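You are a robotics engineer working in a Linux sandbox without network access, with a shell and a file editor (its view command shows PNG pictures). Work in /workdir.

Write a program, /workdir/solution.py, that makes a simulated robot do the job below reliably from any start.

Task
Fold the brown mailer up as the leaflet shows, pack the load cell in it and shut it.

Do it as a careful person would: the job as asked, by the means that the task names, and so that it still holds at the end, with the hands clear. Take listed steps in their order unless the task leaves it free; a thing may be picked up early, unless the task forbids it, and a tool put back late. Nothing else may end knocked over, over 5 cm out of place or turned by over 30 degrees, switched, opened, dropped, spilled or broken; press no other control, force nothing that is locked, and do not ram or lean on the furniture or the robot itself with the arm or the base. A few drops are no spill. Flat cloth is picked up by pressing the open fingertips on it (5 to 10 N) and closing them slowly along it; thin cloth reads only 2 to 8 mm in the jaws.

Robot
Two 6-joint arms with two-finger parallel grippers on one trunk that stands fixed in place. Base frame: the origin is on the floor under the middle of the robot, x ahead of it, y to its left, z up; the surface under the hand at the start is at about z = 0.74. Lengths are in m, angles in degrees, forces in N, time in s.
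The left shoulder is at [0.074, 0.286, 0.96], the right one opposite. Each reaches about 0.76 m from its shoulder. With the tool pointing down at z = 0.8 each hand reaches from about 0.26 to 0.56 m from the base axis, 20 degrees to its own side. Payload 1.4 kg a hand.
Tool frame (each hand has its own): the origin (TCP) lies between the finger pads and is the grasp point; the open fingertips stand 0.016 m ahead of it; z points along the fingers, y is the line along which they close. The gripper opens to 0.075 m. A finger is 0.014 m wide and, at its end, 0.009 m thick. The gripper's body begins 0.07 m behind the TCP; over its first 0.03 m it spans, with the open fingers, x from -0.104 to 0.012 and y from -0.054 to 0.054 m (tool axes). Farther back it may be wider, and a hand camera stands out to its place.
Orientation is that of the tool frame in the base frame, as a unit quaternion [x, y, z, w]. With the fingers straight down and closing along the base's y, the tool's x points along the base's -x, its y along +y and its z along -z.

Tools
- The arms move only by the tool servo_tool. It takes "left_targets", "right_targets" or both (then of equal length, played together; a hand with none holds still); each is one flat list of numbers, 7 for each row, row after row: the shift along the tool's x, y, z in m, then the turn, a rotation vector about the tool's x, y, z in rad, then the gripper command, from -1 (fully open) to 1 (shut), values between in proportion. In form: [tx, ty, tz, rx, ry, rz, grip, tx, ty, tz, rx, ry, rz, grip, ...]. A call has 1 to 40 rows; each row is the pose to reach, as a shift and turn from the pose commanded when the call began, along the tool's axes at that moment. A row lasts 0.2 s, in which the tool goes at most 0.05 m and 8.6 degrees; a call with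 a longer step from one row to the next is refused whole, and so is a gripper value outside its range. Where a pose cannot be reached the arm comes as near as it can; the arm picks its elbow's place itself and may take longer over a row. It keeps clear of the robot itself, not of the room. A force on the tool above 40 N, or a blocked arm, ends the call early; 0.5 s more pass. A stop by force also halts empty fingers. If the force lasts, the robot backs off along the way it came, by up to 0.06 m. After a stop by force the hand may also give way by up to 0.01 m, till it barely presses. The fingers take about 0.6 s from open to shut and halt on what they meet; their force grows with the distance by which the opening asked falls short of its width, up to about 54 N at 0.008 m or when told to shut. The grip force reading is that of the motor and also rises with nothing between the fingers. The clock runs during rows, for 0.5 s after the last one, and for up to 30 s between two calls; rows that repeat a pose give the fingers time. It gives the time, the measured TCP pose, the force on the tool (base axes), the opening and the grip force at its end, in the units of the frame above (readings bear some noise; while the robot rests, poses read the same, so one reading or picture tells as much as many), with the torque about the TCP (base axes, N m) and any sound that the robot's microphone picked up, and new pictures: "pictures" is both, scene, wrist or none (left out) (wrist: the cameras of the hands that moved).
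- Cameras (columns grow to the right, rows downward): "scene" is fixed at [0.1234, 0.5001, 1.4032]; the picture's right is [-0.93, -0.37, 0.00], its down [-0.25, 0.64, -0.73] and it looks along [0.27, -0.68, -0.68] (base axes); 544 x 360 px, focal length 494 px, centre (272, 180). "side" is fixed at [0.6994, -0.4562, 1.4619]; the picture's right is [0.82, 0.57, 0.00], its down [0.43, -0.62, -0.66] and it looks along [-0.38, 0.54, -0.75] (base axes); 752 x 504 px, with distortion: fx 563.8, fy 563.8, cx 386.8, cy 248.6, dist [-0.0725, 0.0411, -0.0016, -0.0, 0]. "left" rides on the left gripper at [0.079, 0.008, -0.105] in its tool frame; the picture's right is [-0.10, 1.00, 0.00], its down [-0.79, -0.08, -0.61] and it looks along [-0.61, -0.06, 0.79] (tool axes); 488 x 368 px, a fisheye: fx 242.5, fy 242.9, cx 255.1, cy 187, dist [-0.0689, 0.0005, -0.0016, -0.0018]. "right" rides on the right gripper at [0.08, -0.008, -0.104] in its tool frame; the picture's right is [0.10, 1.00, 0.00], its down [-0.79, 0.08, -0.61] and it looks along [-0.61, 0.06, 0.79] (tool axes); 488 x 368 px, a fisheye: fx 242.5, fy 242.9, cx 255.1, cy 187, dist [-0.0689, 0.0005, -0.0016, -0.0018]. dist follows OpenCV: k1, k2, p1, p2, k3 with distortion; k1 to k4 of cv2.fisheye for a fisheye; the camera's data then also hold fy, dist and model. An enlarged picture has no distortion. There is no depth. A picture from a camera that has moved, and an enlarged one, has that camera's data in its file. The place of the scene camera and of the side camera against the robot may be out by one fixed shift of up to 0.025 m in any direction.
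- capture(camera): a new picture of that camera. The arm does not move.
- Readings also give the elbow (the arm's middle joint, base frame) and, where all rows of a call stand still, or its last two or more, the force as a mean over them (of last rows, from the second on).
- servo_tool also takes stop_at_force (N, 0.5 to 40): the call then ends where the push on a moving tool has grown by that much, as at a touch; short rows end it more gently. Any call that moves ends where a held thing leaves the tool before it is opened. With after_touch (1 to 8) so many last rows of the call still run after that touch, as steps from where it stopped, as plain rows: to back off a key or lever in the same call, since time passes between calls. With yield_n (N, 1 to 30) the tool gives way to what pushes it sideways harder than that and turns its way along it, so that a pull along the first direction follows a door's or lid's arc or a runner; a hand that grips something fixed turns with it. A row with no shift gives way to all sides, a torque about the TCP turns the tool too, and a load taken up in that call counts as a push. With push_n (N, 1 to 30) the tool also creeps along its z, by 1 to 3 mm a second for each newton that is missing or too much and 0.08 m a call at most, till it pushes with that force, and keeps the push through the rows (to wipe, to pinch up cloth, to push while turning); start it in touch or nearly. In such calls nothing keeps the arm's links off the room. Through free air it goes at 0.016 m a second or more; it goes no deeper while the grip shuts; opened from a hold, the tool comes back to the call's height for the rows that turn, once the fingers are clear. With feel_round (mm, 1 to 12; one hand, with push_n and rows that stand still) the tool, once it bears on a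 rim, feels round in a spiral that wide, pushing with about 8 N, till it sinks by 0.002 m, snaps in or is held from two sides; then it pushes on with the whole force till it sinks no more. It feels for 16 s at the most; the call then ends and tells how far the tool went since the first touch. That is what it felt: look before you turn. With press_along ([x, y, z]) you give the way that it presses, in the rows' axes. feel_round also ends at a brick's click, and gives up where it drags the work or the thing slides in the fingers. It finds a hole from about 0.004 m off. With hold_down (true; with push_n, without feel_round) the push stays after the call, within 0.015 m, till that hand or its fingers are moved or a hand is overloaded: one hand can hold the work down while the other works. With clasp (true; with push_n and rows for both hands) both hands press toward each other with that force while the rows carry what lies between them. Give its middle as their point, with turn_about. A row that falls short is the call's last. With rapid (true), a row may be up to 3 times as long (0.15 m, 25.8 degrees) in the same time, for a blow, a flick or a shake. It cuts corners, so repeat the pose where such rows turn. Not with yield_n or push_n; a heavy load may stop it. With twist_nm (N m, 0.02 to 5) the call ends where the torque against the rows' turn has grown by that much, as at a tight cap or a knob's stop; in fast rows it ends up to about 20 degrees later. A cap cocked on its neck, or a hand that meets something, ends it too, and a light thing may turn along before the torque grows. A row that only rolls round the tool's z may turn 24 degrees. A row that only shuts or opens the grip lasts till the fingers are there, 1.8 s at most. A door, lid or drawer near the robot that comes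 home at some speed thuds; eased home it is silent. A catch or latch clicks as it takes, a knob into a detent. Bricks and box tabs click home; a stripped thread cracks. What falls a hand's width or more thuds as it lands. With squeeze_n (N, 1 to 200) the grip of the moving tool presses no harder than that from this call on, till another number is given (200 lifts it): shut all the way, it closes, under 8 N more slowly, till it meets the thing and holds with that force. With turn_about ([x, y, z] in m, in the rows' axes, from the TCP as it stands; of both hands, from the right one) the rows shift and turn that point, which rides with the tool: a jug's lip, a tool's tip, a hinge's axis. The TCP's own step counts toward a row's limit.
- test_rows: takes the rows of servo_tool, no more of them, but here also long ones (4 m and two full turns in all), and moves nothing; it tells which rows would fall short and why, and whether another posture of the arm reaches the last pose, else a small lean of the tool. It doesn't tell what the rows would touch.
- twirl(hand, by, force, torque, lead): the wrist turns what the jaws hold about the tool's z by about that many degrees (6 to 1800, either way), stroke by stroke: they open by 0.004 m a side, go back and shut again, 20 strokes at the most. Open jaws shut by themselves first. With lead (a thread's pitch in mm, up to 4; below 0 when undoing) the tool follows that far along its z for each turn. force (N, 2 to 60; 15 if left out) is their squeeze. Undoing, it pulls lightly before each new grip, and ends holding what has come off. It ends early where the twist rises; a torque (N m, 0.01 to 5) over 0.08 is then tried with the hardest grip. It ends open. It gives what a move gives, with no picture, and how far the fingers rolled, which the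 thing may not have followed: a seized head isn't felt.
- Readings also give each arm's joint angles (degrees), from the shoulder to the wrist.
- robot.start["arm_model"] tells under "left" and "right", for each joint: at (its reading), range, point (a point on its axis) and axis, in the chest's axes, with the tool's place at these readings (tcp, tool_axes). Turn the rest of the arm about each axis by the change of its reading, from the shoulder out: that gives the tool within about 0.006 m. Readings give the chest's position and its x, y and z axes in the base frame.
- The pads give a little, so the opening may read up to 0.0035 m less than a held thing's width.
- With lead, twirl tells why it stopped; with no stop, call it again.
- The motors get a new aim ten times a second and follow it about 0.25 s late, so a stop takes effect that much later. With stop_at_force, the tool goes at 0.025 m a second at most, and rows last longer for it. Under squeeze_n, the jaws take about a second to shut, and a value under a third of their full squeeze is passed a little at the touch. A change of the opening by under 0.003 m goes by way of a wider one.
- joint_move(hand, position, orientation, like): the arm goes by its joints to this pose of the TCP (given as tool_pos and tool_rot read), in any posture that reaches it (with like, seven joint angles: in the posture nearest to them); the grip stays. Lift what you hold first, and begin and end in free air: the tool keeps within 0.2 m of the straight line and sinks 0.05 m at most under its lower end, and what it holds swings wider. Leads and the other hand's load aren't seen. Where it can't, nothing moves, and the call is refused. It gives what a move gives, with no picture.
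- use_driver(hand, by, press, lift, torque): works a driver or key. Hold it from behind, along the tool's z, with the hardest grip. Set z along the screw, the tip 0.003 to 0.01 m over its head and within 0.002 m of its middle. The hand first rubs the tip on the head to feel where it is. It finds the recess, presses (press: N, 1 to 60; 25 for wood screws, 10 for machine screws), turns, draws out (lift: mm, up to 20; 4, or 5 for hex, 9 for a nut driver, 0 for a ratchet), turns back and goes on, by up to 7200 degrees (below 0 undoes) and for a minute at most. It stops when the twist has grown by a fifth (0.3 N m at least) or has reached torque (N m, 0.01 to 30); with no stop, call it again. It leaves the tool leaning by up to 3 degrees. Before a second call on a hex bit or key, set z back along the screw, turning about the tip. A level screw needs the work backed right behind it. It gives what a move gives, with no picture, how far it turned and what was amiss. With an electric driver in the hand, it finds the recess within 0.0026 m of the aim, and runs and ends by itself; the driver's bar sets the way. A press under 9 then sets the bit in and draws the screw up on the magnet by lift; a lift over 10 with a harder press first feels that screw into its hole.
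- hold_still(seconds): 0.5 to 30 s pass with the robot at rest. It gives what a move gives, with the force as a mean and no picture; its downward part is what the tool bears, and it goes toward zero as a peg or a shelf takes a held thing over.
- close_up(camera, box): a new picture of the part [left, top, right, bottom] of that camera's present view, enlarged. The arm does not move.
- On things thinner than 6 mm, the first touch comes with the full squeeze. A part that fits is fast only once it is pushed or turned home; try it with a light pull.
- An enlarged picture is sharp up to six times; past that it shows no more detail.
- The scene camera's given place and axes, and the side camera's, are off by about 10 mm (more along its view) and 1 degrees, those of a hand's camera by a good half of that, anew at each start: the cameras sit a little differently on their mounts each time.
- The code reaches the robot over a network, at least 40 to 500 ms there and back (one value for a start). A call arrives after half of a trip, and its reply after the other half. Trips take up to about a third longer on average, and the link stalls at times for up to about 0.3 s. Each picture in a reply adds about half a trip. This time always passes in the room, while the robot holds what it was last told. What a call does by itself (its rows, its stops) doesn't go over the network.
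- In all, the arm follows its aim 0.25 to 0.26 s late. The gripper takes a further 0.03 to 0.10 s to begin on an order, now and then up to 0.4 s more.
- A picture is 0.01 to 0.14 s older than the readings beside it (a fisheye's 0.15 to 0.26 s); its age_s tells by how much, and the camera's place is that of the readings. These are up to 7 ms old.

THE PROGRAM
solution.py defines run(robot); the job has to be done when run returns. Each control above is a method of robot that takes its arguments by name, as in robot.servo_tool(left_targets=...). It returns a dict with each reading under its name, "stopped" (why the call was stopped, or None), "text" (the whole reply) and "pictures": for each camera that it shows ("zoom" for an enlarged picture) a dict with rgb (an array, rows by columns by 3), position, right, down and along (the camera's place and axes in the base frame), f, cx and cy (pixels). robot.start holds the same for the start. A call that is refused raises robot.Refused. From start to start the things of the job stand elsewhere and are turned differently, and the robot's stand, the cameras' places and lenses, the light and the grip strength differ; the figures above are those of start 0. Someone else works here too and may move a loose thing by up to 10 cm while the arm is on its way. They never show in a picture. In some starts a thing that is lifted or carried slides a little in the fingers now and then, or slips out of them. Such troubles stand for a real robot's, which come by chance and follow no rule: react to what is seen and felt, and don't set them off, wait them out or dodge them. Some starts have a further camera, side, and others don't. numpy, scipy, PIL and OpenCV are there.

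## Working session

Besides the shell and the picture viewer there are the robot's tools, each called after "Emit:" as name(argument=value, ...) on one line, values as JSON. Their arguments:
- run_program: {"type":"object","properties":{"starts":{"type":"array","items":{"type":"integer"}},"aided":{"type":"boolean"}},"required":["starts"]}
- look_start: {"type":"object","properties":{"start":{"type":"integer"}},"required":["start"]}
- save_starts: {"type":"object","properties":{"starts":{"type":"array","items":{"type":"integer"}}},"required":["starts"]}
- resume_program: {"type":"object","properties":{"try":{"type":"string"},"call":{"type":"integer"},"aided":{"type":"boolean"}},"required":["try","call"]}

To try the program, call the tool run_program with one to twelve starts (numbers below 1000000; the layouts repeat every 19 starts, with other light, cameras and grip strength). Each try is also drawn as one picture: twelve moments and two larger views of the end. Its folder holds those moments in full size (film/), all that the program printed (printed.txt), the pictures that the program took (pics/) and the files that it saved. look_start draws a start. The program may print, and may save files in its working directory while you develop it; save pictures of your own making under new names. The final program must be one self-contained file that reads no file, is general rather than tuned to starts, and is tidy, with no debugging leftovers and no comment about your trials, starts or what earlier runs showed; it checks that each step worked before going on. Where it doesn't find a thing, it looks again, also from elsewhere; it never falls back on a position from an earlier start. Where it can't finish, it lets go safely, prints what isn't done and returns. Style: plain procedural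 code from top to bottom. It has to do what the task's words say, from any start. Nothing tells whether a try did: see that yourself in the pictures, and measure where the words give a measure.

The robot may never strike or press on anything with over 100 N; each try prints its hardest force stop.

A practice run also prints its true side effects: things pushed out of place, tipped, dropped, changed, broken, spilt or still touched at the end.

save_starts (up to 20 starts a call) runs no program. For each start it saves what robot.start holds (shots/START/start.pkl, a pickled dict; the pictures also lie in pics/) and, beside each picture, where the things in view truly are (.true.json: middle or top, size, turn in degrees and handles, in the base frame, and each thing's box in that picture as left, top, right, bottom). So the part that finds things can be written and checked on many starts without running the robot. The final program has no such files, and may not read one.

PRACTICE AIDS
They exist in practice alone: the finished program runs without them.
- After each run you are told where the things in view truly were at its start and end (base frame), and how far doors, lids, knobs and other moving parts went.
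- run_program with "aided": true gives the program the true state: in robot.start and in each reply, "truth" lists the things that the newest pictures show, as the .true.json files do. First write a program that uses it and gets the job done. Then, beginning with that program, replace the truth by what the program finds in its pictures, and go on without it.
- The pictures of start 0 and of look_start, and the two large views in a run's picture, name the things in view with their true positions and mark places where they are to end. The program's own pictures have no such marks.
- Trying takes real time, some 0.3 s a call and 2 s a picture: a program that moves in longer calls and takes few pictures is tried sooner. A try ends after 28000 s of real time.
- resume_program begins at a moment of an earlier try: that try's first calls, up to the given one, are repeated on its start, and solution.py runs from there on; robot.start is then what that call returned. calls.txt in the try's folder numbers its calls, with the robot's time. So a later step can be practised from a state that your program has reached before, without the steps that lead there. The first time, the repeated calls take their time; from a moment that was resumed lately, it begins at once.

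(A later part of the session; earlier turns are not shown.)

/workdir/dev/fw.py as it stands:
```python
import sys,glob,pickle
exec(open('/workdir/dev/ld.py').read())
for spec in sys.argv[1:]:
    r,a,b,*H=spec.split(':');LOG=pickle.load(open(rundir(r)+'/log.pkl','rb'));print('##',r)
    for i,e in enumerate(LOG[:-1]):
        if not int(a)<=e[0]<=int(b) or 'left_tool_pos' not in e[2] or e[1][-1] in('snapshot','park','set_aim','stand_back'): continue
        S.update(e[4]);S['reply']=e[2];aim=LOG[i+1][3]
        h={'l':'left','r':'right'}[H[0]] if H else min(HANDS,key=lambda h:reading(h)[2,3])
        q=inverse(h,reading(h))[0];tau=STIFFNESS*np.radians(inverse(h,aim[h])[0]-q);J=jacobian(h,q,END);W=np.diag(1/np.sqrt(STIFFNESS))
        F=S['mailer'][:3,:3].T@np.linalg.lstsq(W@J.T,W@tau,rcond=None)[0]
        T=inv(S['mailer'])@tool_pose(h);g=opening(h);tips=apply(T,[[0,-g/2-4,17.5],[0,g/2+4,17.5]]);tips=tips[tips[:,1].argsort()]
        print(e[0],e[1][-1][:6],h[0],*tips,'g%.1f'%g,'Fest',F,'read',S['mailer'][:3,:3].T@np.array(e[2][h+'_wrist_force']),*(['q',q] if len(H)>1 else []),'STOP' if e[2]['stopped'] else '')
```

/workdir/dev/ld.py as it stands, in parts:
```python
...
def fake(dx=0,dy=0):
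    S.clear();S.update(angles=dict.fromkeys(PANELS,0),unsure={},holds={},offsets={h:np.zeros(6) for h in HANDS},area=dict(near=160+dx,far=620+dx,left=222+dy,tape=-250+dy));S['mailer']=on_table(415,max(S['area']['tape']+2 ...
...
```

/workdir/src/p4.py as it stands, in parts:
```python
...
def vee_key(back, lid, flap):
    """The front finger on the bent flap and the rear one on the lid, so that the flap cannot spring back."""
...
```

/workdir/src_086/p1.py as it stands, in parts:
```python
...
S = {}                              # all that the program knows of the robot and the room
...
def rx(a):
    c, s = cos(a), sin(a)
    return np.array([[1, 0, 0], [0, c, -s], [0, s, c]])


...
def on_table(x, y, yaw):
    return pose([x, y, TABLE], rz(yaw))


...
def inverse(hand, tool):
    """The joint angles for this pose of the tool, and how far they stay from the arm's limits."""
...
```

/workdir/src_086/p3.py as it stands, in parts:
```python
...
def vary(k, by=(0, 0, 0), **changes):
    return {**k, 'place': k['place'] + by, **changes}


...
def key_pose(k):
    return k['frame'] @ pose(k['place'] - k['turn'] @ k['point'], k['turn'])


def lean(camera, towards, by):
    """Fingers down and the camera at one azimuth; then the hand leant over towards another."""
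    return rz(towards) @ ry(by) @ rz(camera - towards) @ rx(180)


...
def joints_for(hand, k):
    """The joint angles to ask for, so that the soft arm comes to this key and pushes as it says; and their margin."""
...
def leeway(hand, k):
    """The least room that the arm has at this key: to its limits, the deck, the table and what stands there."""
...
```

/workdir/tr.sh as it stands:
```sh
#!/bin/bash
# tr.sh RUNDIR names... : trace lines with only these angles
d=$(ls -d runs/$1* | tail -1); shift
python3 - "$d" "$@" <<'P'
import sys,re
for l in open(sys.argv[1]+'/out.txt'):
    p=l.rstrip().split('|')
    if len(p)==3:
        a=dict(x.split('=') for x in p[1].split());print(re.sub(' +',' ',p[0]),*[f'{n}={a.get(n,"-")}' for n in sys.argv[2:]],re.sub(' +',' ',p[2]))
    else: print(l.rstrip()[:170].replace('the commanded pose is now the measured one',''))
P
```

```bash
cd /workdir; for n in 0 6 3; do echo "#### $n"; ./tr.sh 087_start$n flap back lid front 2>/dev/null | awk '/^== 12/{f=1} f' | sed -E 's/steer_lid:[0-9]+/st/; s/ r\[[^|]*g[0-9.]+//' | awk '/ st /{p=1} p' | cut -c1-125 | awk '{print} /does not stay|^== 13/{exit}'; done 2>/dev/null
```

```text
#### 0
 436 st l[ 1 47 132] g26.5  flap=112 back=86 lid=- front=78  [444 50 741] -90.0 0
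 438 st l[ 3 41 126] g26.6  flap=118 back=86 lid=- front=78  [444 50 741] -90.0 0
 440 st l[ 3 41 125] g26.3  flap=120 back=86 lid=- front=78  [444 50 741] -90.0 0
 442 st l[ 3 41 124] g26.8  flap=121 back=86 lid=- front=78  [444 50 741] -90.0 0
   push [3.3 0.2]
 449 st l[ 3 14 117] g26.5  flap=118 back=86 lid=19 front=78  [441 52 741] -98.0 0
 451 st l[ 3 14 117] g26.5  flap=118 back=86 lid=18 front=78  [441 52 741] -98.0 0
 453 st l[ 3 14 117] g26.5  flap=118 back=86 lid=18 front=78  [441 52 741] -98.0 0
 455 st l[ 3 16 118] g26.4  flap=118 back=86 lid=17 front=78  [441 52 741] -98.0 0
 457 st l[ 11 9 118] g26.4  flap=118 back=86 lid=21 front=78  [439 42 741] -98.0 0
 459 st l[ 11 8 117] g26.4  flap=118 back=86 lid=21 front=78  [439 42 741] -98.0 0
 461 st l[ 11 6 116] g26.5  flap=117 back=86 lid=23 front=78  [439 42 741] -98.0 0
 463 st l[ 10 1 114] g26.5  flap=113 back=87 lid=27 front=78  [439 42 741] -98.0 0
 465 st l[ 9 -16 94] g25.9  flap=109 back=87 lid=49 front=78  [440 42 741] -98.0 0
 467 st l[ 7 -17 91] g27.8  flap=112 back=87 lid=50 front=78  [440 42 741] -98.0 0
 469 st l[ 9 -9 95] g27.6  flap=112 back=87 lid=48 front=78  [445 40 741] -98.0 0
 471 st l[10 -8 98] g27.6  flap=112 back=87 lid=46 front=78  [446 40 741] -98.0 0
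 473 st l[13 -7 95] g28.7  flap=117 back=87 lid=45 front=78  [447 39 741] -98.0 0
 475 st l[ 12 -10 92] g29.1  flap=114 back=87 lid=48 front=78  [447 39 741] -98.0 0
 477 st l[ 11 -20 79] g29.8  flap=105 back=87 lid=62 front=78  [447 39 741] -98.0 0
 479 st l[ 10 -23 72] g31.1  flap=100 back=87 lid=69 front=78  [447 39 741] -98.0 0
 481 st l[ 10 -22 64] g33.1  flap=98 back=87 lid=75 front=78  [449 38 741] -98.0 0
   push [1.8 1. ]
 483 tuck_flap_in:1902 l[ 11 -44 69] g60.3  flap=89 back=87 lid=78 front=78  [444 39 741] -95.0 0
 485 shut_lid:1921 l[ 9 -49 49] g60.2  flap=83 back=- lid=96 front=78  [444 39 741] -95.0 0
 487 shut_lid:1923 l[-19 -50 121] g59.8  flap=83 back=88 lid=96 front=78  [444 39 741] -95.0 0
  489 look l [442  37 -96] [-2.1 -2.5 -1.2] front=78/78 back=89/88 lid=95/96 flap=92/83 wingR=97/103 q 0.98
== 13 square the front wall call 489 t 1124.6
#### 6
 401 st l[ 5 39 126] g27.4  flap=122 back=85 lid=- front=87  [413 175 741] -90.0 0
 403 st l[ 6 39 126] g27.4  flap=122 back=85 lid=- front=87  [413 175 741] -90.0 0
 405 st l[ 5 39 126] g27.3  flap=123 back=85 lid=- front=87  [413 175 741] -90.0 0
 407 st l[ 4 40 126] g27.4  flap=123 back=85 lid=- front=87  [413 175 741] -90.0 0
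   push [ 2.  -1.9]
 414 st l[ 5 28 123] g27.3  flap=120 back=87 lid=12 front=87  [420 180 741] -101.0 0
 416 st l[ 4 21 123] g27.1  flap=117 back=89 lid=13 front=87  [420 180 741] -101.0 0
 418 st l[ 6 3 111] g26.1  flap=115 back=92 lid=27 front=87  [421 175 741] -100.0 0
 420 st l[ 5 -7 99] g26.4  flap=118 back=92 lid=39 front=87  [420 174 741] -100.0 0
 422 st l[ 6 -15 87] g28.8  flap=111 back=92 lid=51 front=87  [421 174 741] -100.0 0
 424 st l[ 7 -19 78] g33.9  flap=103 back=92 lid=59 front=87  [422 173 741] -99.0 0
 426 st l[ 8 -19 73] g34.8  flap=105 back=92 lid=64 front=86  [424 172 741] -98.0 0
 428 st l[ 9 -20 67] g31.9  flap=102 back=92 lid=70 front=86  [425 172 741] -98.0 0
   push [1.4 1.6]
 430 tuck_flap_in:1902 l[ 10 -44 70] g59.6  flap=98 back=92 lid=74 front=84  [420 172 741] -100.0 0
 432 shut_lid:1921 l[ 8 -49 51] g59.6  flap=88 back=92 lid=92 front=84  [420 172 741] -100.0 0
 434 shut_lid:1923 l[-20 -49 122] g59.6  flap=88 back=- lid=92 front=84  [420 172 741] -100.0 0
  436 look l [ 430  165 -100] [ 9.8 -7.4 -0.1] front=82/84 back=92/-99 lid=89/92 flap=92/88 wingR=97/103 q 0.98
== 13 square the front wall call 436 t 892.0
#### 3
 404 st l[ 4 44 128] g26.3  flap=118 back=83 lid=- front=88  [410 114 741] -86.0 0
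   push [ 4.6 -0.1]
  ! 410 ['steer_lid'] stopped stopped in row 5 (left hand): the held thing left the tool; 
 414 st l[ 4 6 114] g25.3  flap=105 back=92 lid=26 front=88  [420 112 741] -90.0 0
 416 st l[ 4 10 116] g25.3  flap=108 back=92 lid=24 front=88  [420 112 741] -90.0 0
 418 st l[ 5 15 117] g25.8  flap=112 back=92 lid=20 front=88  [420 112 741] -90.0 0
 420 st l[ 7 20 121] g25.7  flap=113 back=92 lid=16 front=88  [420 112 741] -90.0 0
 422 st l[ 8 15 118] g26.5  flap=116 back=92 lid=18 front=88  [420 111 741] -90.0 0
 424 st l[ 8 9 115] g26.8  flap=112 back=92 lid=23 front=88  [420 111 741] -90.0 0
 426 st l[ 8 5 113] g26.8  flap=107 back=92 lid=27 front=88  [420 111 741] -90.0 0
 428 st l[ 8 -10 97] g27.6  flap=104 back=92 lid=44 front=88  [420 111 741] -90.0 0
 430 st l[ 8 -17 86] g29.4  flap=97 back=92 lid=55 front=88  [421 111 741] -90.0 0
 432 st l[ 10 -20 78] g29.3  flap=94 back=92 lid=62 front=88  [421 111 741] -90.0 0
 434 st l[ 10 -17 76] g31.6  flap=92 back=92 lid=63 front=89  [425 111 741] -87.0 0
 436 st l[ 11 -19 70] g33.2  flap=91 back=92 lid=66 front=89  [425 111 741] -87.0 0
   push [1.5 1.9]
 438 tuck_flap_in:1902 l[ 8 -47 67] g60.1  flap=69 back=- lid=78 front=89  [419 110 741] -90.0 0
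 440 shut_lid:1921 l[ 9 -50 57] g60.1  flap=36 back=- lid=85 front=89  [419 110 741] -90.0 0
 442 shut_lid:1923 l[-18 -50 123] g60.1  flap=55 back=92 lid=49 front=89  [419 110 741] -90.0 0
  446 look l [430  92 -92] [ 10.9 -18.2  -2.2] front=86/89 back=93/92 lid=48/49 flap=57/55 wingR=97/103 q 0.72 0.99
>> 446 Trying to shut the lid: the lid does not stay shut.
```

```bash
cd /workdir; for n in 1 12 13 10; do echo "#### $n"; ./tr.sh 087_start$n flap back lid front 2>/dev/null | awk '/^== 12/{f=1} f' | sed -E 's/steer_lid:[0-9]+/st/; s/ r\[[^|]*g[0-9.]+//; s/(flap|back|lid|front)=//g; s/ 74[0-9]\]/]/' | awk '/ st /{p=1} p' | cut -c1-125 | awk '{print} /does not stay|^== 13/{exit}'; done 2>/dev/null; python3 dev/fw.py 87.6:398:413:r 87.6:398:413:l | cut -c1-150
```

```text
#### 1
#### 12
 387 st l[ 2 42 130] g26.5  114 86 - 87  [439 75] -89.0 0
   push [5.3 0.2]
   (forced miss)
 394 st l[ 4 5 130] g26.8  111 90 9 87  [438 75] -90.0 6
 396 st l[ 8 -15 123] g26.7  113 92 12 87  [412 69] -90.0 0
 398 st l[ 9 -23 118] g28.1  116 92 16 87  [412 69] -90.0 0
 400 st l[ 10 -32 107] g30.2  118 92 26 87  [412 69] -90.0 0
 402 st l[ 11 -42 92] g30.7  117 92 42 87  [414 69] -91.0 0
 404 st l[ 11 -47 81] g32.4  116 92 52 87  [414 69] -91.0 0
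 406 st l[ 13 -48 70] g32.4  112 92 64 87  [418 68] -90.0 0
 408 tuck_flap_in:1902 l[ 12 -50 71] g59.7  94 92 65 79  [418 68] -90.0 0
 410 shut_lid:1921 l[ 10 -54 51] g59.7  88 92 92 79  [418 68] -90.0 0
 412 shut_lid:1923 l[-18 -50 121] g59.7  88 92 92 79  [418 68] -90.0 0
  414 look l [417  72 -90] [-1.   4.   0.3] 79/79 92/92 93/92 83/88 wingR=97/103 q 0.99
== 13 square the front wall call 414 t 814.8
#### 13
 388 st l[ 3 49 126] g23.2  121 83 - 78  [437 177] -89.0 0
 390 st l[ 3 49 126] g23.2  123 83 - 78  [437 177] -89.0 0
   push [6.  0.2]
 397 st l[ 1 3 102] g23.4  116 85 42 78  [442 175] -97.0 0
  ! 398 ['steer_lid'] stopped stopped in row 5 (left hand): the held thing left the tool; 
 402 st l[ 3 9 109] g23.0  114 85 36 78  [443 174] -96.0 0
 404 st l[ 9 32 118] g23.2  114 85 24 78  [455 171] -96.0 0
 406 st l[ 8 27 117] g23.5  111 85 27 78  [455 171] -96.0 0
 408 st l[ 7 14 110] g23.4  106 85 38 78  [455 171] -96.0 0
 410 st l[ 7 10 108] g23.4  103 85 41 78  [454 171] -96.0 0
 412 st l[ 6 -5 94] g25.6  92 86 55 78  [453 170] -95.0 0
 414 st l[ 6 -5 94] g25.5  92 86 55 78  [453 170] -95.0 0
 416 st l[ 6 -5 94] g25.5  91 86 55 78  [453 170] -95.0 0
 418 st l[ 6 -10 85] g25.8  88 86 62 78  [453 170] -95.0 0
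 420 st l[ 6 -15 77] g27.0  84 87 69 78  [453 170] -95.0 0
 422 st l[ 9 -12 75] g28.9  85 87 69 78  [457 169] -93.0 0
 424 st l[ 10 -13 69] g29.8  86 87 73 78  [457 169] -93.0 0
   push [0.  1.9]
 426 tuck_flap_in:1902 l[ 11 -45 70] g60.0  88 - 79 78  [446 167] -95.0 0
 428 shut_lid:1921 l[ 8 -53 48] g60.0  82 - 96 78  [445 168] -95.0 0
 430 shut_lid:1923 l[-17 -49 121] g59.6  82 87 96 78  [445 168] -95.0 0
  432 look l [444 175 -94] [-0.7  7.2  1.1] 76/78 88/87 88/96 99/82 wingR=97/103 q 0.98
== 13 square the front wall call 432 t 994.6
#### 10
 374 st l[ 5 39 124] g24.2  125 86 - 86  [424 119] -88.0 0
   push [ 5.2 -0.2]
 381 st l[ 5 6 108] g23.1  104 92 35 86  [440 115] -91.0 0
 383 st l[ 5 11 111] g23.0  108 92 31 86  [440 115] -91.0 0
 385 st l[ 6 20 115] g23.0  116 92 23 86  [440 115] -91.0 0
 387 st l[ 8 23 117] g23.0  116 92 20 86  [440 115] -91.0 0
 389 st l[ 10 18 114] g23.1  118 92 23 86  [440 115] -91.0 0
 391 st l[ 9 12 111] g23.1  114 92 29 86  [440 115] -91.0 0
 393 st l[ 9 -2 98] g24.3  107 92 44 86  [440 115] -91.0 0
 395 st l[ 8 -11 85] g25.8  98 92 56 86  [440 115] -91.0 0
 397 st l[ 9 -13 80] g30.3  94 92 59 86  [441 115] -91.0 0
 399 st l[ 12 -11 76] g29.0  91 92 62 86  [446 114] -89.0 0
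 401 st l[ 11 -14 68] g30.4  84 - 69 86  [447 114] -89.0 0
   push [1.5 2.5]
 403 tuck_flap_in:1902 l[ 8 -49 68] g59.6  65 - 79 86  [445 114] -90.0 0
 405 shut_lid:1921 l[ 8 -51 55] g59.6  9 - 87 84  [445 114] -90.0 0
 407 shut_lid:1923 l[-19 -51 122] g59.6  32 - 50 84  [445 114] -90.0 0
  409 look l [451 103 -92] [  6.4 -11.5  -2.2] 86/84 92/-99 50/50 34/32 wingR=97/103 q 0.97
>> 409 Trying to shut the lid: the lid does not stay shut.
## 87.6
398 press_ r [49. 46. 85.] [48. 57. 85.] g3.1 Fest [ 1.  1. -6.] read [-0. -2.  6.] 
399 press_ r [48. 45. 85.] [47. 56. 84.] g3.3 Fest [ 1. -0. -6.] read [-1.  1.  6.] 
400 steer_ r [49. 47. 85.] [48. 58. 84.] g3.4 Fest [ 1.  1. -6.] read [-1. -2.  6.] 
402 steer_ r [49. 47. 85.] [48. 58. 84.] g3.4 Fest [ 1.  1. -6.] read [ 1. -1.  5.] 
404 steer_ r [49. 47. 85.] [48. 58. 84.] g3.4 Fest [ 1.  1. -6.] read [-2. -1.  5.] 
406 steer_ r [49. 47. 85.] [48. 58. 84.] g3.4 Fest [ 1.  1. -6.] read [-1. -1.  7.] 
408 leave_ r [48. 47. 88.] [47. 58. 87.] g3.4 Fest [0. 1. 0.] read [-0.  0. -0.] 
409 leave_ r [52. 10. 90.] [50. 70. 86.] g51.7 Fest [ 0. -0.  1.] read [-1.  3. -1.] 
410 leave_ r [119.  11.  92.] [117.  71.  88.] g51.7 Fest [ 1. -0.  1.] read [-2.  3. -2.] 
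411 leave_ r [149.  12. 142.] [147.  71. 138.] g51.7 Fest [ 1. -0.  1.] read [-3.  4. -4.] 
413 steer_ r [ 489. -132.  251.] [ 572. -131.  251.] g74.5 Fest [ 0. -0. -1.] read [1. 0. 0.] 
## 87.6
398 press_ l [  2.  27. 138.] [  2.  78. 146.] g43.1 Fest [ 1. -1. -5.] read [-2. -3.  5.] 
399 press_ l [  2.  30. 133.] [  2.  80. 139.] g43.2 Fest [ 2.  1. -7.] read [-2. -1.  6.] 
400 steer_ l [  5.  21. 126.] [  5.  56. 126.] g27.4 Fest [ 1. -0. -5.] read [-0. -1.  4.] 
402 steer_ l [  6.  21. 126.] [  5.  57. 126.] g27.4 Fest [ 1.  0. -4.] read [-0. -1.  3.] 
404 steer_ l [  6.  22. 127.] [  5.  57. 126.] g27.3 Fest [ 1.  1. -4.] read [-1. -1.  3.] 
406 steer_ l [  4.  23. 126.] [  3.  58. 125.] g27.4 Fest [ 1.  1. -3.] read [ -1. -10.   2.] 
408 leave_ l [  5.  22. 127.] [  5.  58. 126.] g27.3 Fest [ 1.  1. -3.] read [-1. -3.  3.] 
409 leave_ l [  7.  22. 127.] [  6.  57. 126.] g27.3 Fest [ 1.  1. -3.] read [-1. -3.  1.] 
410 leave_ l [  7.  22. 127.] [  6.  58. 126.] g27.4 Fest [ 1.  1. -3.] read [-2. -3.  2.] 
411 leave_ l [  7.  22. 127.] [  6.  58. 126.] g27.4 Fest [ 1.  1. -3.] read [-0. -3.  2.] 
413 steer_ l [  5.  10. 121.] [  4.  45. 126.] g27.3 Fest [ 1. -1. -2.] read [-1.  3.  3.] 
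```

```bash
cd /workdir; for n in 0 3 5 6 9 10 12 13 7; do echo "#### $n"; ./tr.sh 087_start$n flap back lid wingL wingR 2>/dev/null | awk '/^== 12/{f=1} f' | sed -E 's/steer_lid:[0-9]+/st/; s/(flap|back|lid|front|wingL|wingR)=//g; s/ 74[0-9]\]/]/' | grep -m1 -B1 -A3 "push" | cut -c1-125; done 2>/dev/null; python3 dev/fw.py 87.10:372:381:r 87.10:372:381:l 87.13:390:397:r 87.13:390:397:l| cut -c1-150; head -3 runs/087_start1/out.txt; tail -32 runs/087_start1/out.txt | cut -c1-100 | head -5
```

```text
#### 0
 442 st l[ 3 41 124] g26.8 r[45 50 88] g3.9  121 86 - 99 172  [444 50] -90.0 0
   push [3.3 0.2]
 449 st l[ 3 14 117] g26.5  118 86 19 99 104  [441 52] -98.0 0
 451 st l[ 3 14 117] g26.5  118 86 18 99 104  [441 52] -98.0 0
 453 st l[ 3 14 117] g26.5  118 86 18 99 104  [441 52] -98.0 0
#### 3
 404 st l[ 4 44 128] g26.3 r[46 55 84] g3.8  118 83 - 96 172  [410 114] -86.0 0
   push [ 4.6 -0.1]
  ! 410 ['steer_lid'] stopped stopped in row 5 (left hand): the held thing left the tool; 
 414 st l[ 4 6 114] g25.3  105 92 26 96 103  [420 112] -90.0 0
 416 st l[ 4 10 116] g25.3  108 92 24 96 103  [420 112] -90.0 0
#### 5
 405 st l[ 2 45 131] g26.1 r[46 50 89] g3.7  113 86 - 96 172  [445 208] -89.0 0
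   push [6.7 1.2]
 412 st l[ 3 -8 105] g26.3  105 88 38 96 103  [445 208] -89.0 0
  ! 413 ['steer_lid'] stopped stopped in row 5 (left hand): the held thing left the tool; 
 417 st l[ 5 13 113] g26.2  106 89 30 96 103  [458 205] -88.0 0
#### 6
 407 st l[ 4 40 126] g27.4 r[49 53 85] g3.4  123 85 - 98 172  [413 175] -90.0 0
   push [ 2.  -1.9]
 414 st l[ 5 28 123] g27.3  120 87 12 98 126  [420 180] -101.0 0
 416 st l[ 4 21 123] g27.1  117 89 13 98 104  [420 180] -101.0 0
 418 st l[ 6 3 111] g26.1  115 92 27 98 103  [421 175] -100.0 0
#### 9
 419 st l[ 3 39 128] g26.0 r[53 48 86] g3.7  118 86 - 98 172  [436 29] -101.0 0
   push [8.1 0. ]
 426 st l[ 0 16 118] g26.4  118 91 15 98 104  [440 33] -110.0 0
 428 st l[ 0 16 118] g26.4  118 91 14 98 104  [440 33] -110.0 0
 430 st l[ 0 16 118] g26.4  118 91 14 98 104  [440 33] -110.0 0
#### 10
 374 st l[ 5 39 124] g24.2 r[46 50 86] g3.9  125 86 - 97 172  [424 119] -88.0 0
   push [ 5.2 -0.2]
 381 st l[ 5 6 108] g23.1  104 92 35 97 103  [440 115] -91.0 0
 383 st l[ 5 11 111] g23.0  108 92 31 96 103  [440 115] -91.0 0
 385 st l[ 6 20 115] g23.0  116 92 23 96 103  [440 115] -91.0 0
#### 12
 387 st l[ 2 42 130] g26.5 r[46 49 87] g4.2  114 86 - 96 172  [439 75] -89.0 0
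   push [5.3 0.2]
   (forced miss)
 394 st l[ 4 5 130] g26.8  111 90 9 96 104  [438 75] -90.0 6
 396 st l[ 8 -15 123] g26.7  113 92 12 96 104  [412 69] -90.0 0
#### 13
 390 st l[ 3 49 126] g23.2 r[45 55 84] g3.8  123 83 - 99 172  [437 177] -89.0 0
   push [6.  0.2]
 397 st l[ 1 3 102] g23.4  116 85 42 99 103  [442 175] -97.0 0
  ! 398 ['steer_lid'] stopped stopped in row 5 (left hand): the held thing left the tool; 
 402 st l[ 3 9 109] g23.0  114 85 36 99 103  [443 174] -96.0 0
#### 7
 435 st l[ 4 40 126] g26.5 r[48 51 86] g3.8  118 84 - 98 172  [423 172] -86.0 0
   push [ 2.4 -0.5]
   (forced miss)
 442 st l[ 8 3 135] g26.5  94 86 9 98 104  [400 169] -89.0 0
 444 st l[ 9 -8 132] g26.5  95 88 12 98 104  [400 169] -89.0 0
## 87.10
372 press_ r [46. 43. 86.] [45. 54. 86.] g3.6 Fest [ 1. -0. -6.] read [-0.  0.  6.] 
373 steer_ r [46. 44. 86.] [46. 56. 86.] g3.9 Fest [ 1.  1. -6.] read [-0. -1.  6.] 
375 leave_ r [45. 44. 89.] [45. 56. 89.] g3.9 Fest [0. 1. 0.] read [ 1. -3. -0.] 
376 leave_ r [51.  9. 85.] [51. 69. 82.] g51.8 Fest [ 0. -1.  2.] read [-1.  4. -2.] 
377 leave_ r [116.   6.  91.] [115.  65.  88.] g51.8 Fest [ 1. -0.  1.] read [-1.  8. -4.] 
378 leave_ r [147.   7. 140.] [146.  67. 137.] g51.8 Fest [ 1. -0.  1.] read [-2.  6. -2.] 
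380 steer_ r [ 507. -155.  249.] [ 424. -155.  249.] g74.9 Fest [ 0. -0.  1.] read [0. 1. 0.] 
## 87.10
372 press_ l [  1.  26. 128.] [  1.  77. 134.] g43.3 Fest [ 2.  0. -5.] read [-3. -4.  5.] 
373 steer_ l [  5.  23. 124.] [  4.  55. 124.] g24.2 Fest [ 1. -0. -6.] read [-0. -1.  6.] 
375 leave_ l [  5.  23. 124.] [  5.  55. 124.] g23.8 Fest [ 1. -0. -6.] read [-1. -1.  4.] 
376 leave_ l [  6.  13. 124.] [  6.  45. 122.] g23.9 Fest [ 1.  1. -6.] read [-2. -1.  6.] 
377 leave_ l [  6.  13. 124.] [  6.  45. 122.] g23.9 Fest [ 1.  1. -6.] read [-2. -3.  5.] 
378 leave_ l [  6.  13. 124.] [  6.  45. 122.] g23.9 Fest [ 1.  1. -6.] read [-1. -3.  6.] 
380 steer_ l [  5.  -9. 107.] [  5.  22. 108.] g23.1 Fest [ 1.  0. -4.] read [-1.  1.  4.] 
## 87.13
391 leave_ r [45. 49. 88.] [44. 61. 87.] g3.8 Fest [0. 0. 0.] read [ 2. -4.  0.] 
392 leave_ r [50. 14. 86.] [50. 74. 80.] g52.6 Fest [-0. -1.  2.] read [-1.  2. -1.] 
393 leave_ r [116.  11.  92.] [115.  71.  86.] g52.6 Fest [ 0. -0.  1.] read [-2.  4. -2.] 
394 leave_ r [147.  11. 142.] [146.  71. 136.] g52.6 Fest [-0.  0.  1.] read [-2.  6. -1.] 
396 steer_ r [ 581. -173.  249.] [ 498. -171.  249.] g74.9 Fest [-0. -0.  1.] read [1. 2. 1.] 
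## 87.13
391 leave_ l [  3.  33. 125.] [  3.  64. 126.] g23.2 Fest [ 2. -1. -7.] read [-1.  2.  7.] 
392 leave_ l [  5.  23. 125.] [  4.  55. 124.] g23.7 Fest [ 2.  0. -7.] read [-1.  0.  6.] 
393 leave_ l [  5.  23. 125.] [  4.  55. 124.] g23.7 Fest [ 2.  0. -7.] read [-3.  0.  6.] 
394 leave_ l [  5.  23. 125.] [  4.  55. 124.] g23.7 Fest [ 2.  0. -7.] read [-2.  1.  7.] 
396 steer_ l [  1. -13. 102.] [  1.  19. 102.] g23.4 Fest [ 1. -0. -2.] read [-1. -6.  2.] 
layout 1 {'miss': True} 118
== 0 find the blank call 0 t 0.0 
== 1 calibrate the arms call 10 t 13.5 
  315 disc True [-3. -2.] 1.07 [1.4 3.3]
== 12 shut the lid call 315 t 779.0 
  318 look l [439  76 -88] [1.8 3.3 1. ] front=86/88 back=88/87 q 0.95
  325 look r [440  80 -88] [1.2 6.6 1.1] front=87/88 back=88/87 q 0.92
  345 look l [438  76 -90] [2.2 4.1 1. ] front=87/88 back=87/87 lid=-3/-2 wingR=170/172 q 0.96
```

```bash
cd /workdir; cat > /tmp/k.py <<'EOF'
exec(open('/workdir/dev/ld.py').read())
def vk(back,lid,flap,fw,side,cam=180):
    global flap_turn
    flap_turn=lambda f:rx(fw)@lean(cam,180,side)
    return vee_key(back,lid,flap)
for side in (15,30,42,55):
  for fw,lid in ((-32,-4),(-25,-4),(-18,-4),(38,68),(46,68),(55,68)):
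    print(side,fw,end=': ')
    for dx,dy,x,y,far in ((0,0,403,40,556),(0,0,445,40,616),(50,100,440,110,620),(100,200,450,225,668),(0,200,403,210,532),(150,200,460,215,760)):
        fake(dx,dy);S['mailer']=on_table(x,y,-89);S['area']['far']=far
        k=vk(90,lid,116,fw,side);k=vary(k,push=np.array([3,0])@k['ways'])
        print('%3.0f/%3.0f'%(joints_for('left',k)[1],leeway('left',k)),end=' ')
    print('g%.0f'%k['gap'],inverse('left',key_pose(k))[0])
EOF
python3 /tmp/k.py; for n in 14 17; do grep -v "left the tool" runs/087_start$n/out.txt | awk '/^== 3/{f=1} f' | cut -c1-130 | head -32; done
```

```text
15 -32: -88/-264 -154/-462 -102/-307 -78/-233 -29/-87 -96/-288 g30 [  9.  78.  14. 118.  70. -81.]
15 -25: -52/-155 -114/-343 -64/-191 -39/-116  -9/-27 -56/-169 g28 [ 10.  75.  14. 113.  71. -80.]
15 -18: -16/-47 -74/-223 -24/-73 -17/-52   3/ 10 -19/-58 g27 [ 10.  73.  14. 108.  72. -79.]
15 38:  47/ 54  54/ 92  40/ 88  28/ 84  19/ 54  31/ 92 g30 [ 20.  14. 144. -19.  88. -74.]
15 46:  41/ 33  48/ 62  33/ 59  20/ 61  12/ 33  24/ 71 g28 [ 22.  16. 152. -36.  92. -74.]
15 55:  37/  4  42/ 28  28/ 25  14/ 31   6/  4  17/ 36 g27 [ 24.  23. 159. -58.  95. -76.]
30 -32: -35/-104 -100/-301 -64/-191 -62/-185 -19/-56 -78/-235 g30 [  4.  78.  14. 118.  57. -85.]
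30 -25:  -8/-24 -61/-182 -25/-76 -24/-73  -4/-13 -39/-118 g28 [  5.  75.  14. 113.  58. -84.]
30 -18:  11/ 34 -21/-64  -1/ -3  -8/-25   7/ 21 -17/-51 g27 [  5.  71.  18. 106.  58. -83.]
30 38:  35/ 43  42/ 85  31/ 80  26/ 77  15/ 43  28/ 84 g30 [ 10.  13. 148. -23.  67. -81.]
30 46:  30/ 31  37/ 61  25/ 58  18/ 54   8/ 23  21/ 62 g28 [ 11.  16. 155. -41.  69. -81.]
30 55:  25/  3  32/ 27  20/ 24  11/ 30   2/  3  14/ 36 g27 [ 12.  24. 161. -64.  71. -82.]
42 -32:  -1/ -3 -53/-159 -30/-89 -46/-139 -14/-41 -61/-184 g30 [  0.  79.  14. 118.  47. -88.]
42 -25:  14/ 42 -16/-47  -7/-20 -25/-76  -2/ -6 -25/-74 g28 [  0.  77.  14. 113.  47. -88.]
42 -18:  26/ 77  12/ 36  10/ 31  -6/-18   8/ 25  -9/-28 g27 [  1.  65.  34.  98.  48. -88.]
42 38:  28/ 39  36/ 73  27/ 73  27/ 73  16/ 39  29/ 73 g30 [  2.  17. 146. -23.  50. -87.]
42 46:  23/ 26  31/ 61  22/ 57  20/ 60   9/ 26  22/ 66 g28 [  2.  19. 154. -41.  50. -87.]
42 55:  17/  3  22/ 27  16/ 24  14/ 30   3/  3  16/ 35 g27 [  2.  27. 160. -63.  51. -88.]
55 -32:  21/ 56  -1/ -2  -8/-24 -32/-95 -11/-34 -42/-127 g30 [ -4.  81.  14. 120.  36. -94.]
55 -25:  32/ 74  19/ 56   8/ 24 -24/-72  -1/ -4 -26/-78 g28 [ -4.  79.  14. 115.  36. -94.]
55 -18:  34/ 93  31/ 93  20/ 61  -6/-19   8/ 24  -8/-23 g27 [ -4.  64.  41.  97.  36. -94.]
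55 38:  24/ 39  33/ 46  27/ 46  17/ 46  21/ 39  21/ 46 g30 [ -6.  23. 141. -17.  32. -97.]
55 46:  19/ 26  27/ 46  22/ 46  18/ 46  14/ 26  21/ 46 g28 [ -6.  25. 148. -33.  32. -97.]
55 55:   4/  2  12/ 27   9/ 24  19/ 30   9/  2  22/ 38 g27 [ -6.  31. 154. -54.  31. -96.]
== 3 raise the front wall call 55 t 124.1 
  58 look l [240 208 -66] [-5.3  1.2  0.8]  q 0.97
  67 look l [293 206 -65] [-5.9  2.1  0.1]  q 0.99
  75 look l [300 206 -65] [-5.1  1.8  0.4]  q 0.99
  83 look l [300 206 -65] [-5.1  2.2  0.4]  q 0.99
  86 look l [300 206 -65] [-5.1  2.   0.4]  q 0.99
  95 look l [304 206 -67] [-4.3  3.2  0.6] front=7/0 q 0.98
  104 look l [304 206 -69] [-5.   3.   0.5] front=5/0 q 0.99
  113 look l [304 205 -69] [-5.   2.8  0.6] front=4/6 q 0.98
  122 look l [303 205 -70] [-5.2  2.6  0.2] front=10/9 q 0.99
  130 look l [303 204 -70] [-4.9  2.1  0.1] front=11/9 q 0.99
  133 look l [303 204 -70] [-5.2  2.3  0.3] front=9/9 q 0.98
  144 look l [314 206 -72] [-5.1  2.6  0.2] front=22/29 q 0.97
  155 look l [318 208 -71] [-3.5  3.3  1. ] front=45/45 q 0.98
== 4 raise the back wall call 155 t 454.7 
>> 155 Trying to raise the back wall: no hand reaches the front wall.
>> 160 Trying to raise the back wall: no hand reaches the front wall.
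>> 162 Trying to raise the back wall: no hand reaches the front wall.
>> 164 Trying to raise the back wall: no hand reaches the front wall.
>> 166 Trying to raise the back wall: no hand reaches the front wall.
FAILED 4
== 3 raise the front wall call 43 t 96.5 
  46 look l [487 189 132] [-4.3  2.2 -0.1]  q 0.99
  55 look l [489 190 132] [-4.   2.4  0. ] front=13/9 q 0.98
  66 look l [475 179 133] [-4.4  2.1  0.4] front=39/29 q 0.93
  ! 72 ['lever_wall'] stopped stopped in row 4 (left hand): the force on the tool passed its limit at 40 N (the readings are from 
>> 74 Trying to raise the front wall: stopped in row 4 (left hand): the force on the tool passed its limit at 40 N (the readings a
  82 look l [465 171 134] [-4.5  1.3  0.1] front=40/31 q 0.96
  93 look l [464 168 134] [-4.5  1.1  0.4] front=61/61 q 1.00
== 4 raise the back wall call 93 t 194.6 
  96 look l [463 168 134] [-5.2  1.2  0.3] front=61/61 q 1.00
  106 look l [436  83  25] [-3.6  0.8  0.9] front=63/62 q 0.98
  116 look l [417  69   7] [-3.4 -0.7  0.5] front=57/62 q 0.91
  119 look r [414  71   7] [-6.3  1.3  0.5] front=63/62 q 0.98
  142 look r [413  44   6] [-3.5  3.9  0.5] front=48/48 back=79/78 lid=-0/-0 q 0.93
== 5 turn the mailer to face the robot call 142 t 326.8 
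  145 look l [415  43   6] [-2.5  3.4  0. ] front=45/48 back=79/78 q 0.92
  148 look r [413  43   6] [-4.4  3.1  0.3] front=48/48 back=79/78 q 0.93
  151 look l [415  43   6] [-2.2  3.1 -0. ] front=45/48 back=79/78 q 0.92
  154 look r [412  43   6] [-4.9  3.4  0.4] front=48/48 back=81/78 q 0.93
  157 look l [414  44   6] [-2.6  3.7  0.1] front=46/48 back=79/78 q 0.94
  160 look r [413  43   6] [-4.5  3.   0.4] front=48/48 back=80/78 q 0.93
  163 look l [414  43   6] [-2.9  3.  -0.2] front=46/48 back=78/78 q 0.94
  166 look r [413  43   6] [-4.2  2.7  0.1] front=48/48 back=81/78 q 0.94
>> 166 Trying to turn the mailer to face the robot: the mailer does not come to its place.
  174 look l [414  43   6] [-2.8  2.9 -0.1] front=46/48 back=78/78 q 0.93
  177 look r [412  43   6] [-4.7  2.8  0.2] front=48/48 back=80/78 q 0.94
  180 look l [415  43   6] [-2.4  2.9 -0.2] front=46/48 back=78/78 q 0.93
  183 look r [413  43   6] [-4.5  2.9  0.3] front=48/48 back=80/78 q 0.94
  186 look l [414  43   6] [-2.7  2.9 -0.1] front=46/48 back=78/78 q 0.95
  189 look r [413  43   6] [-4.2  2.9  0.3] front=48/48 back=80/78 q 0.94
  192 look l [414  43   6] [-2.9  2.8 -0.2] front=46/48 back=78/78 q 0.93
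  195 look r [413  43   6] [-4.3  3.   0.3] front=48/48 back=79/78 q 0.92
```

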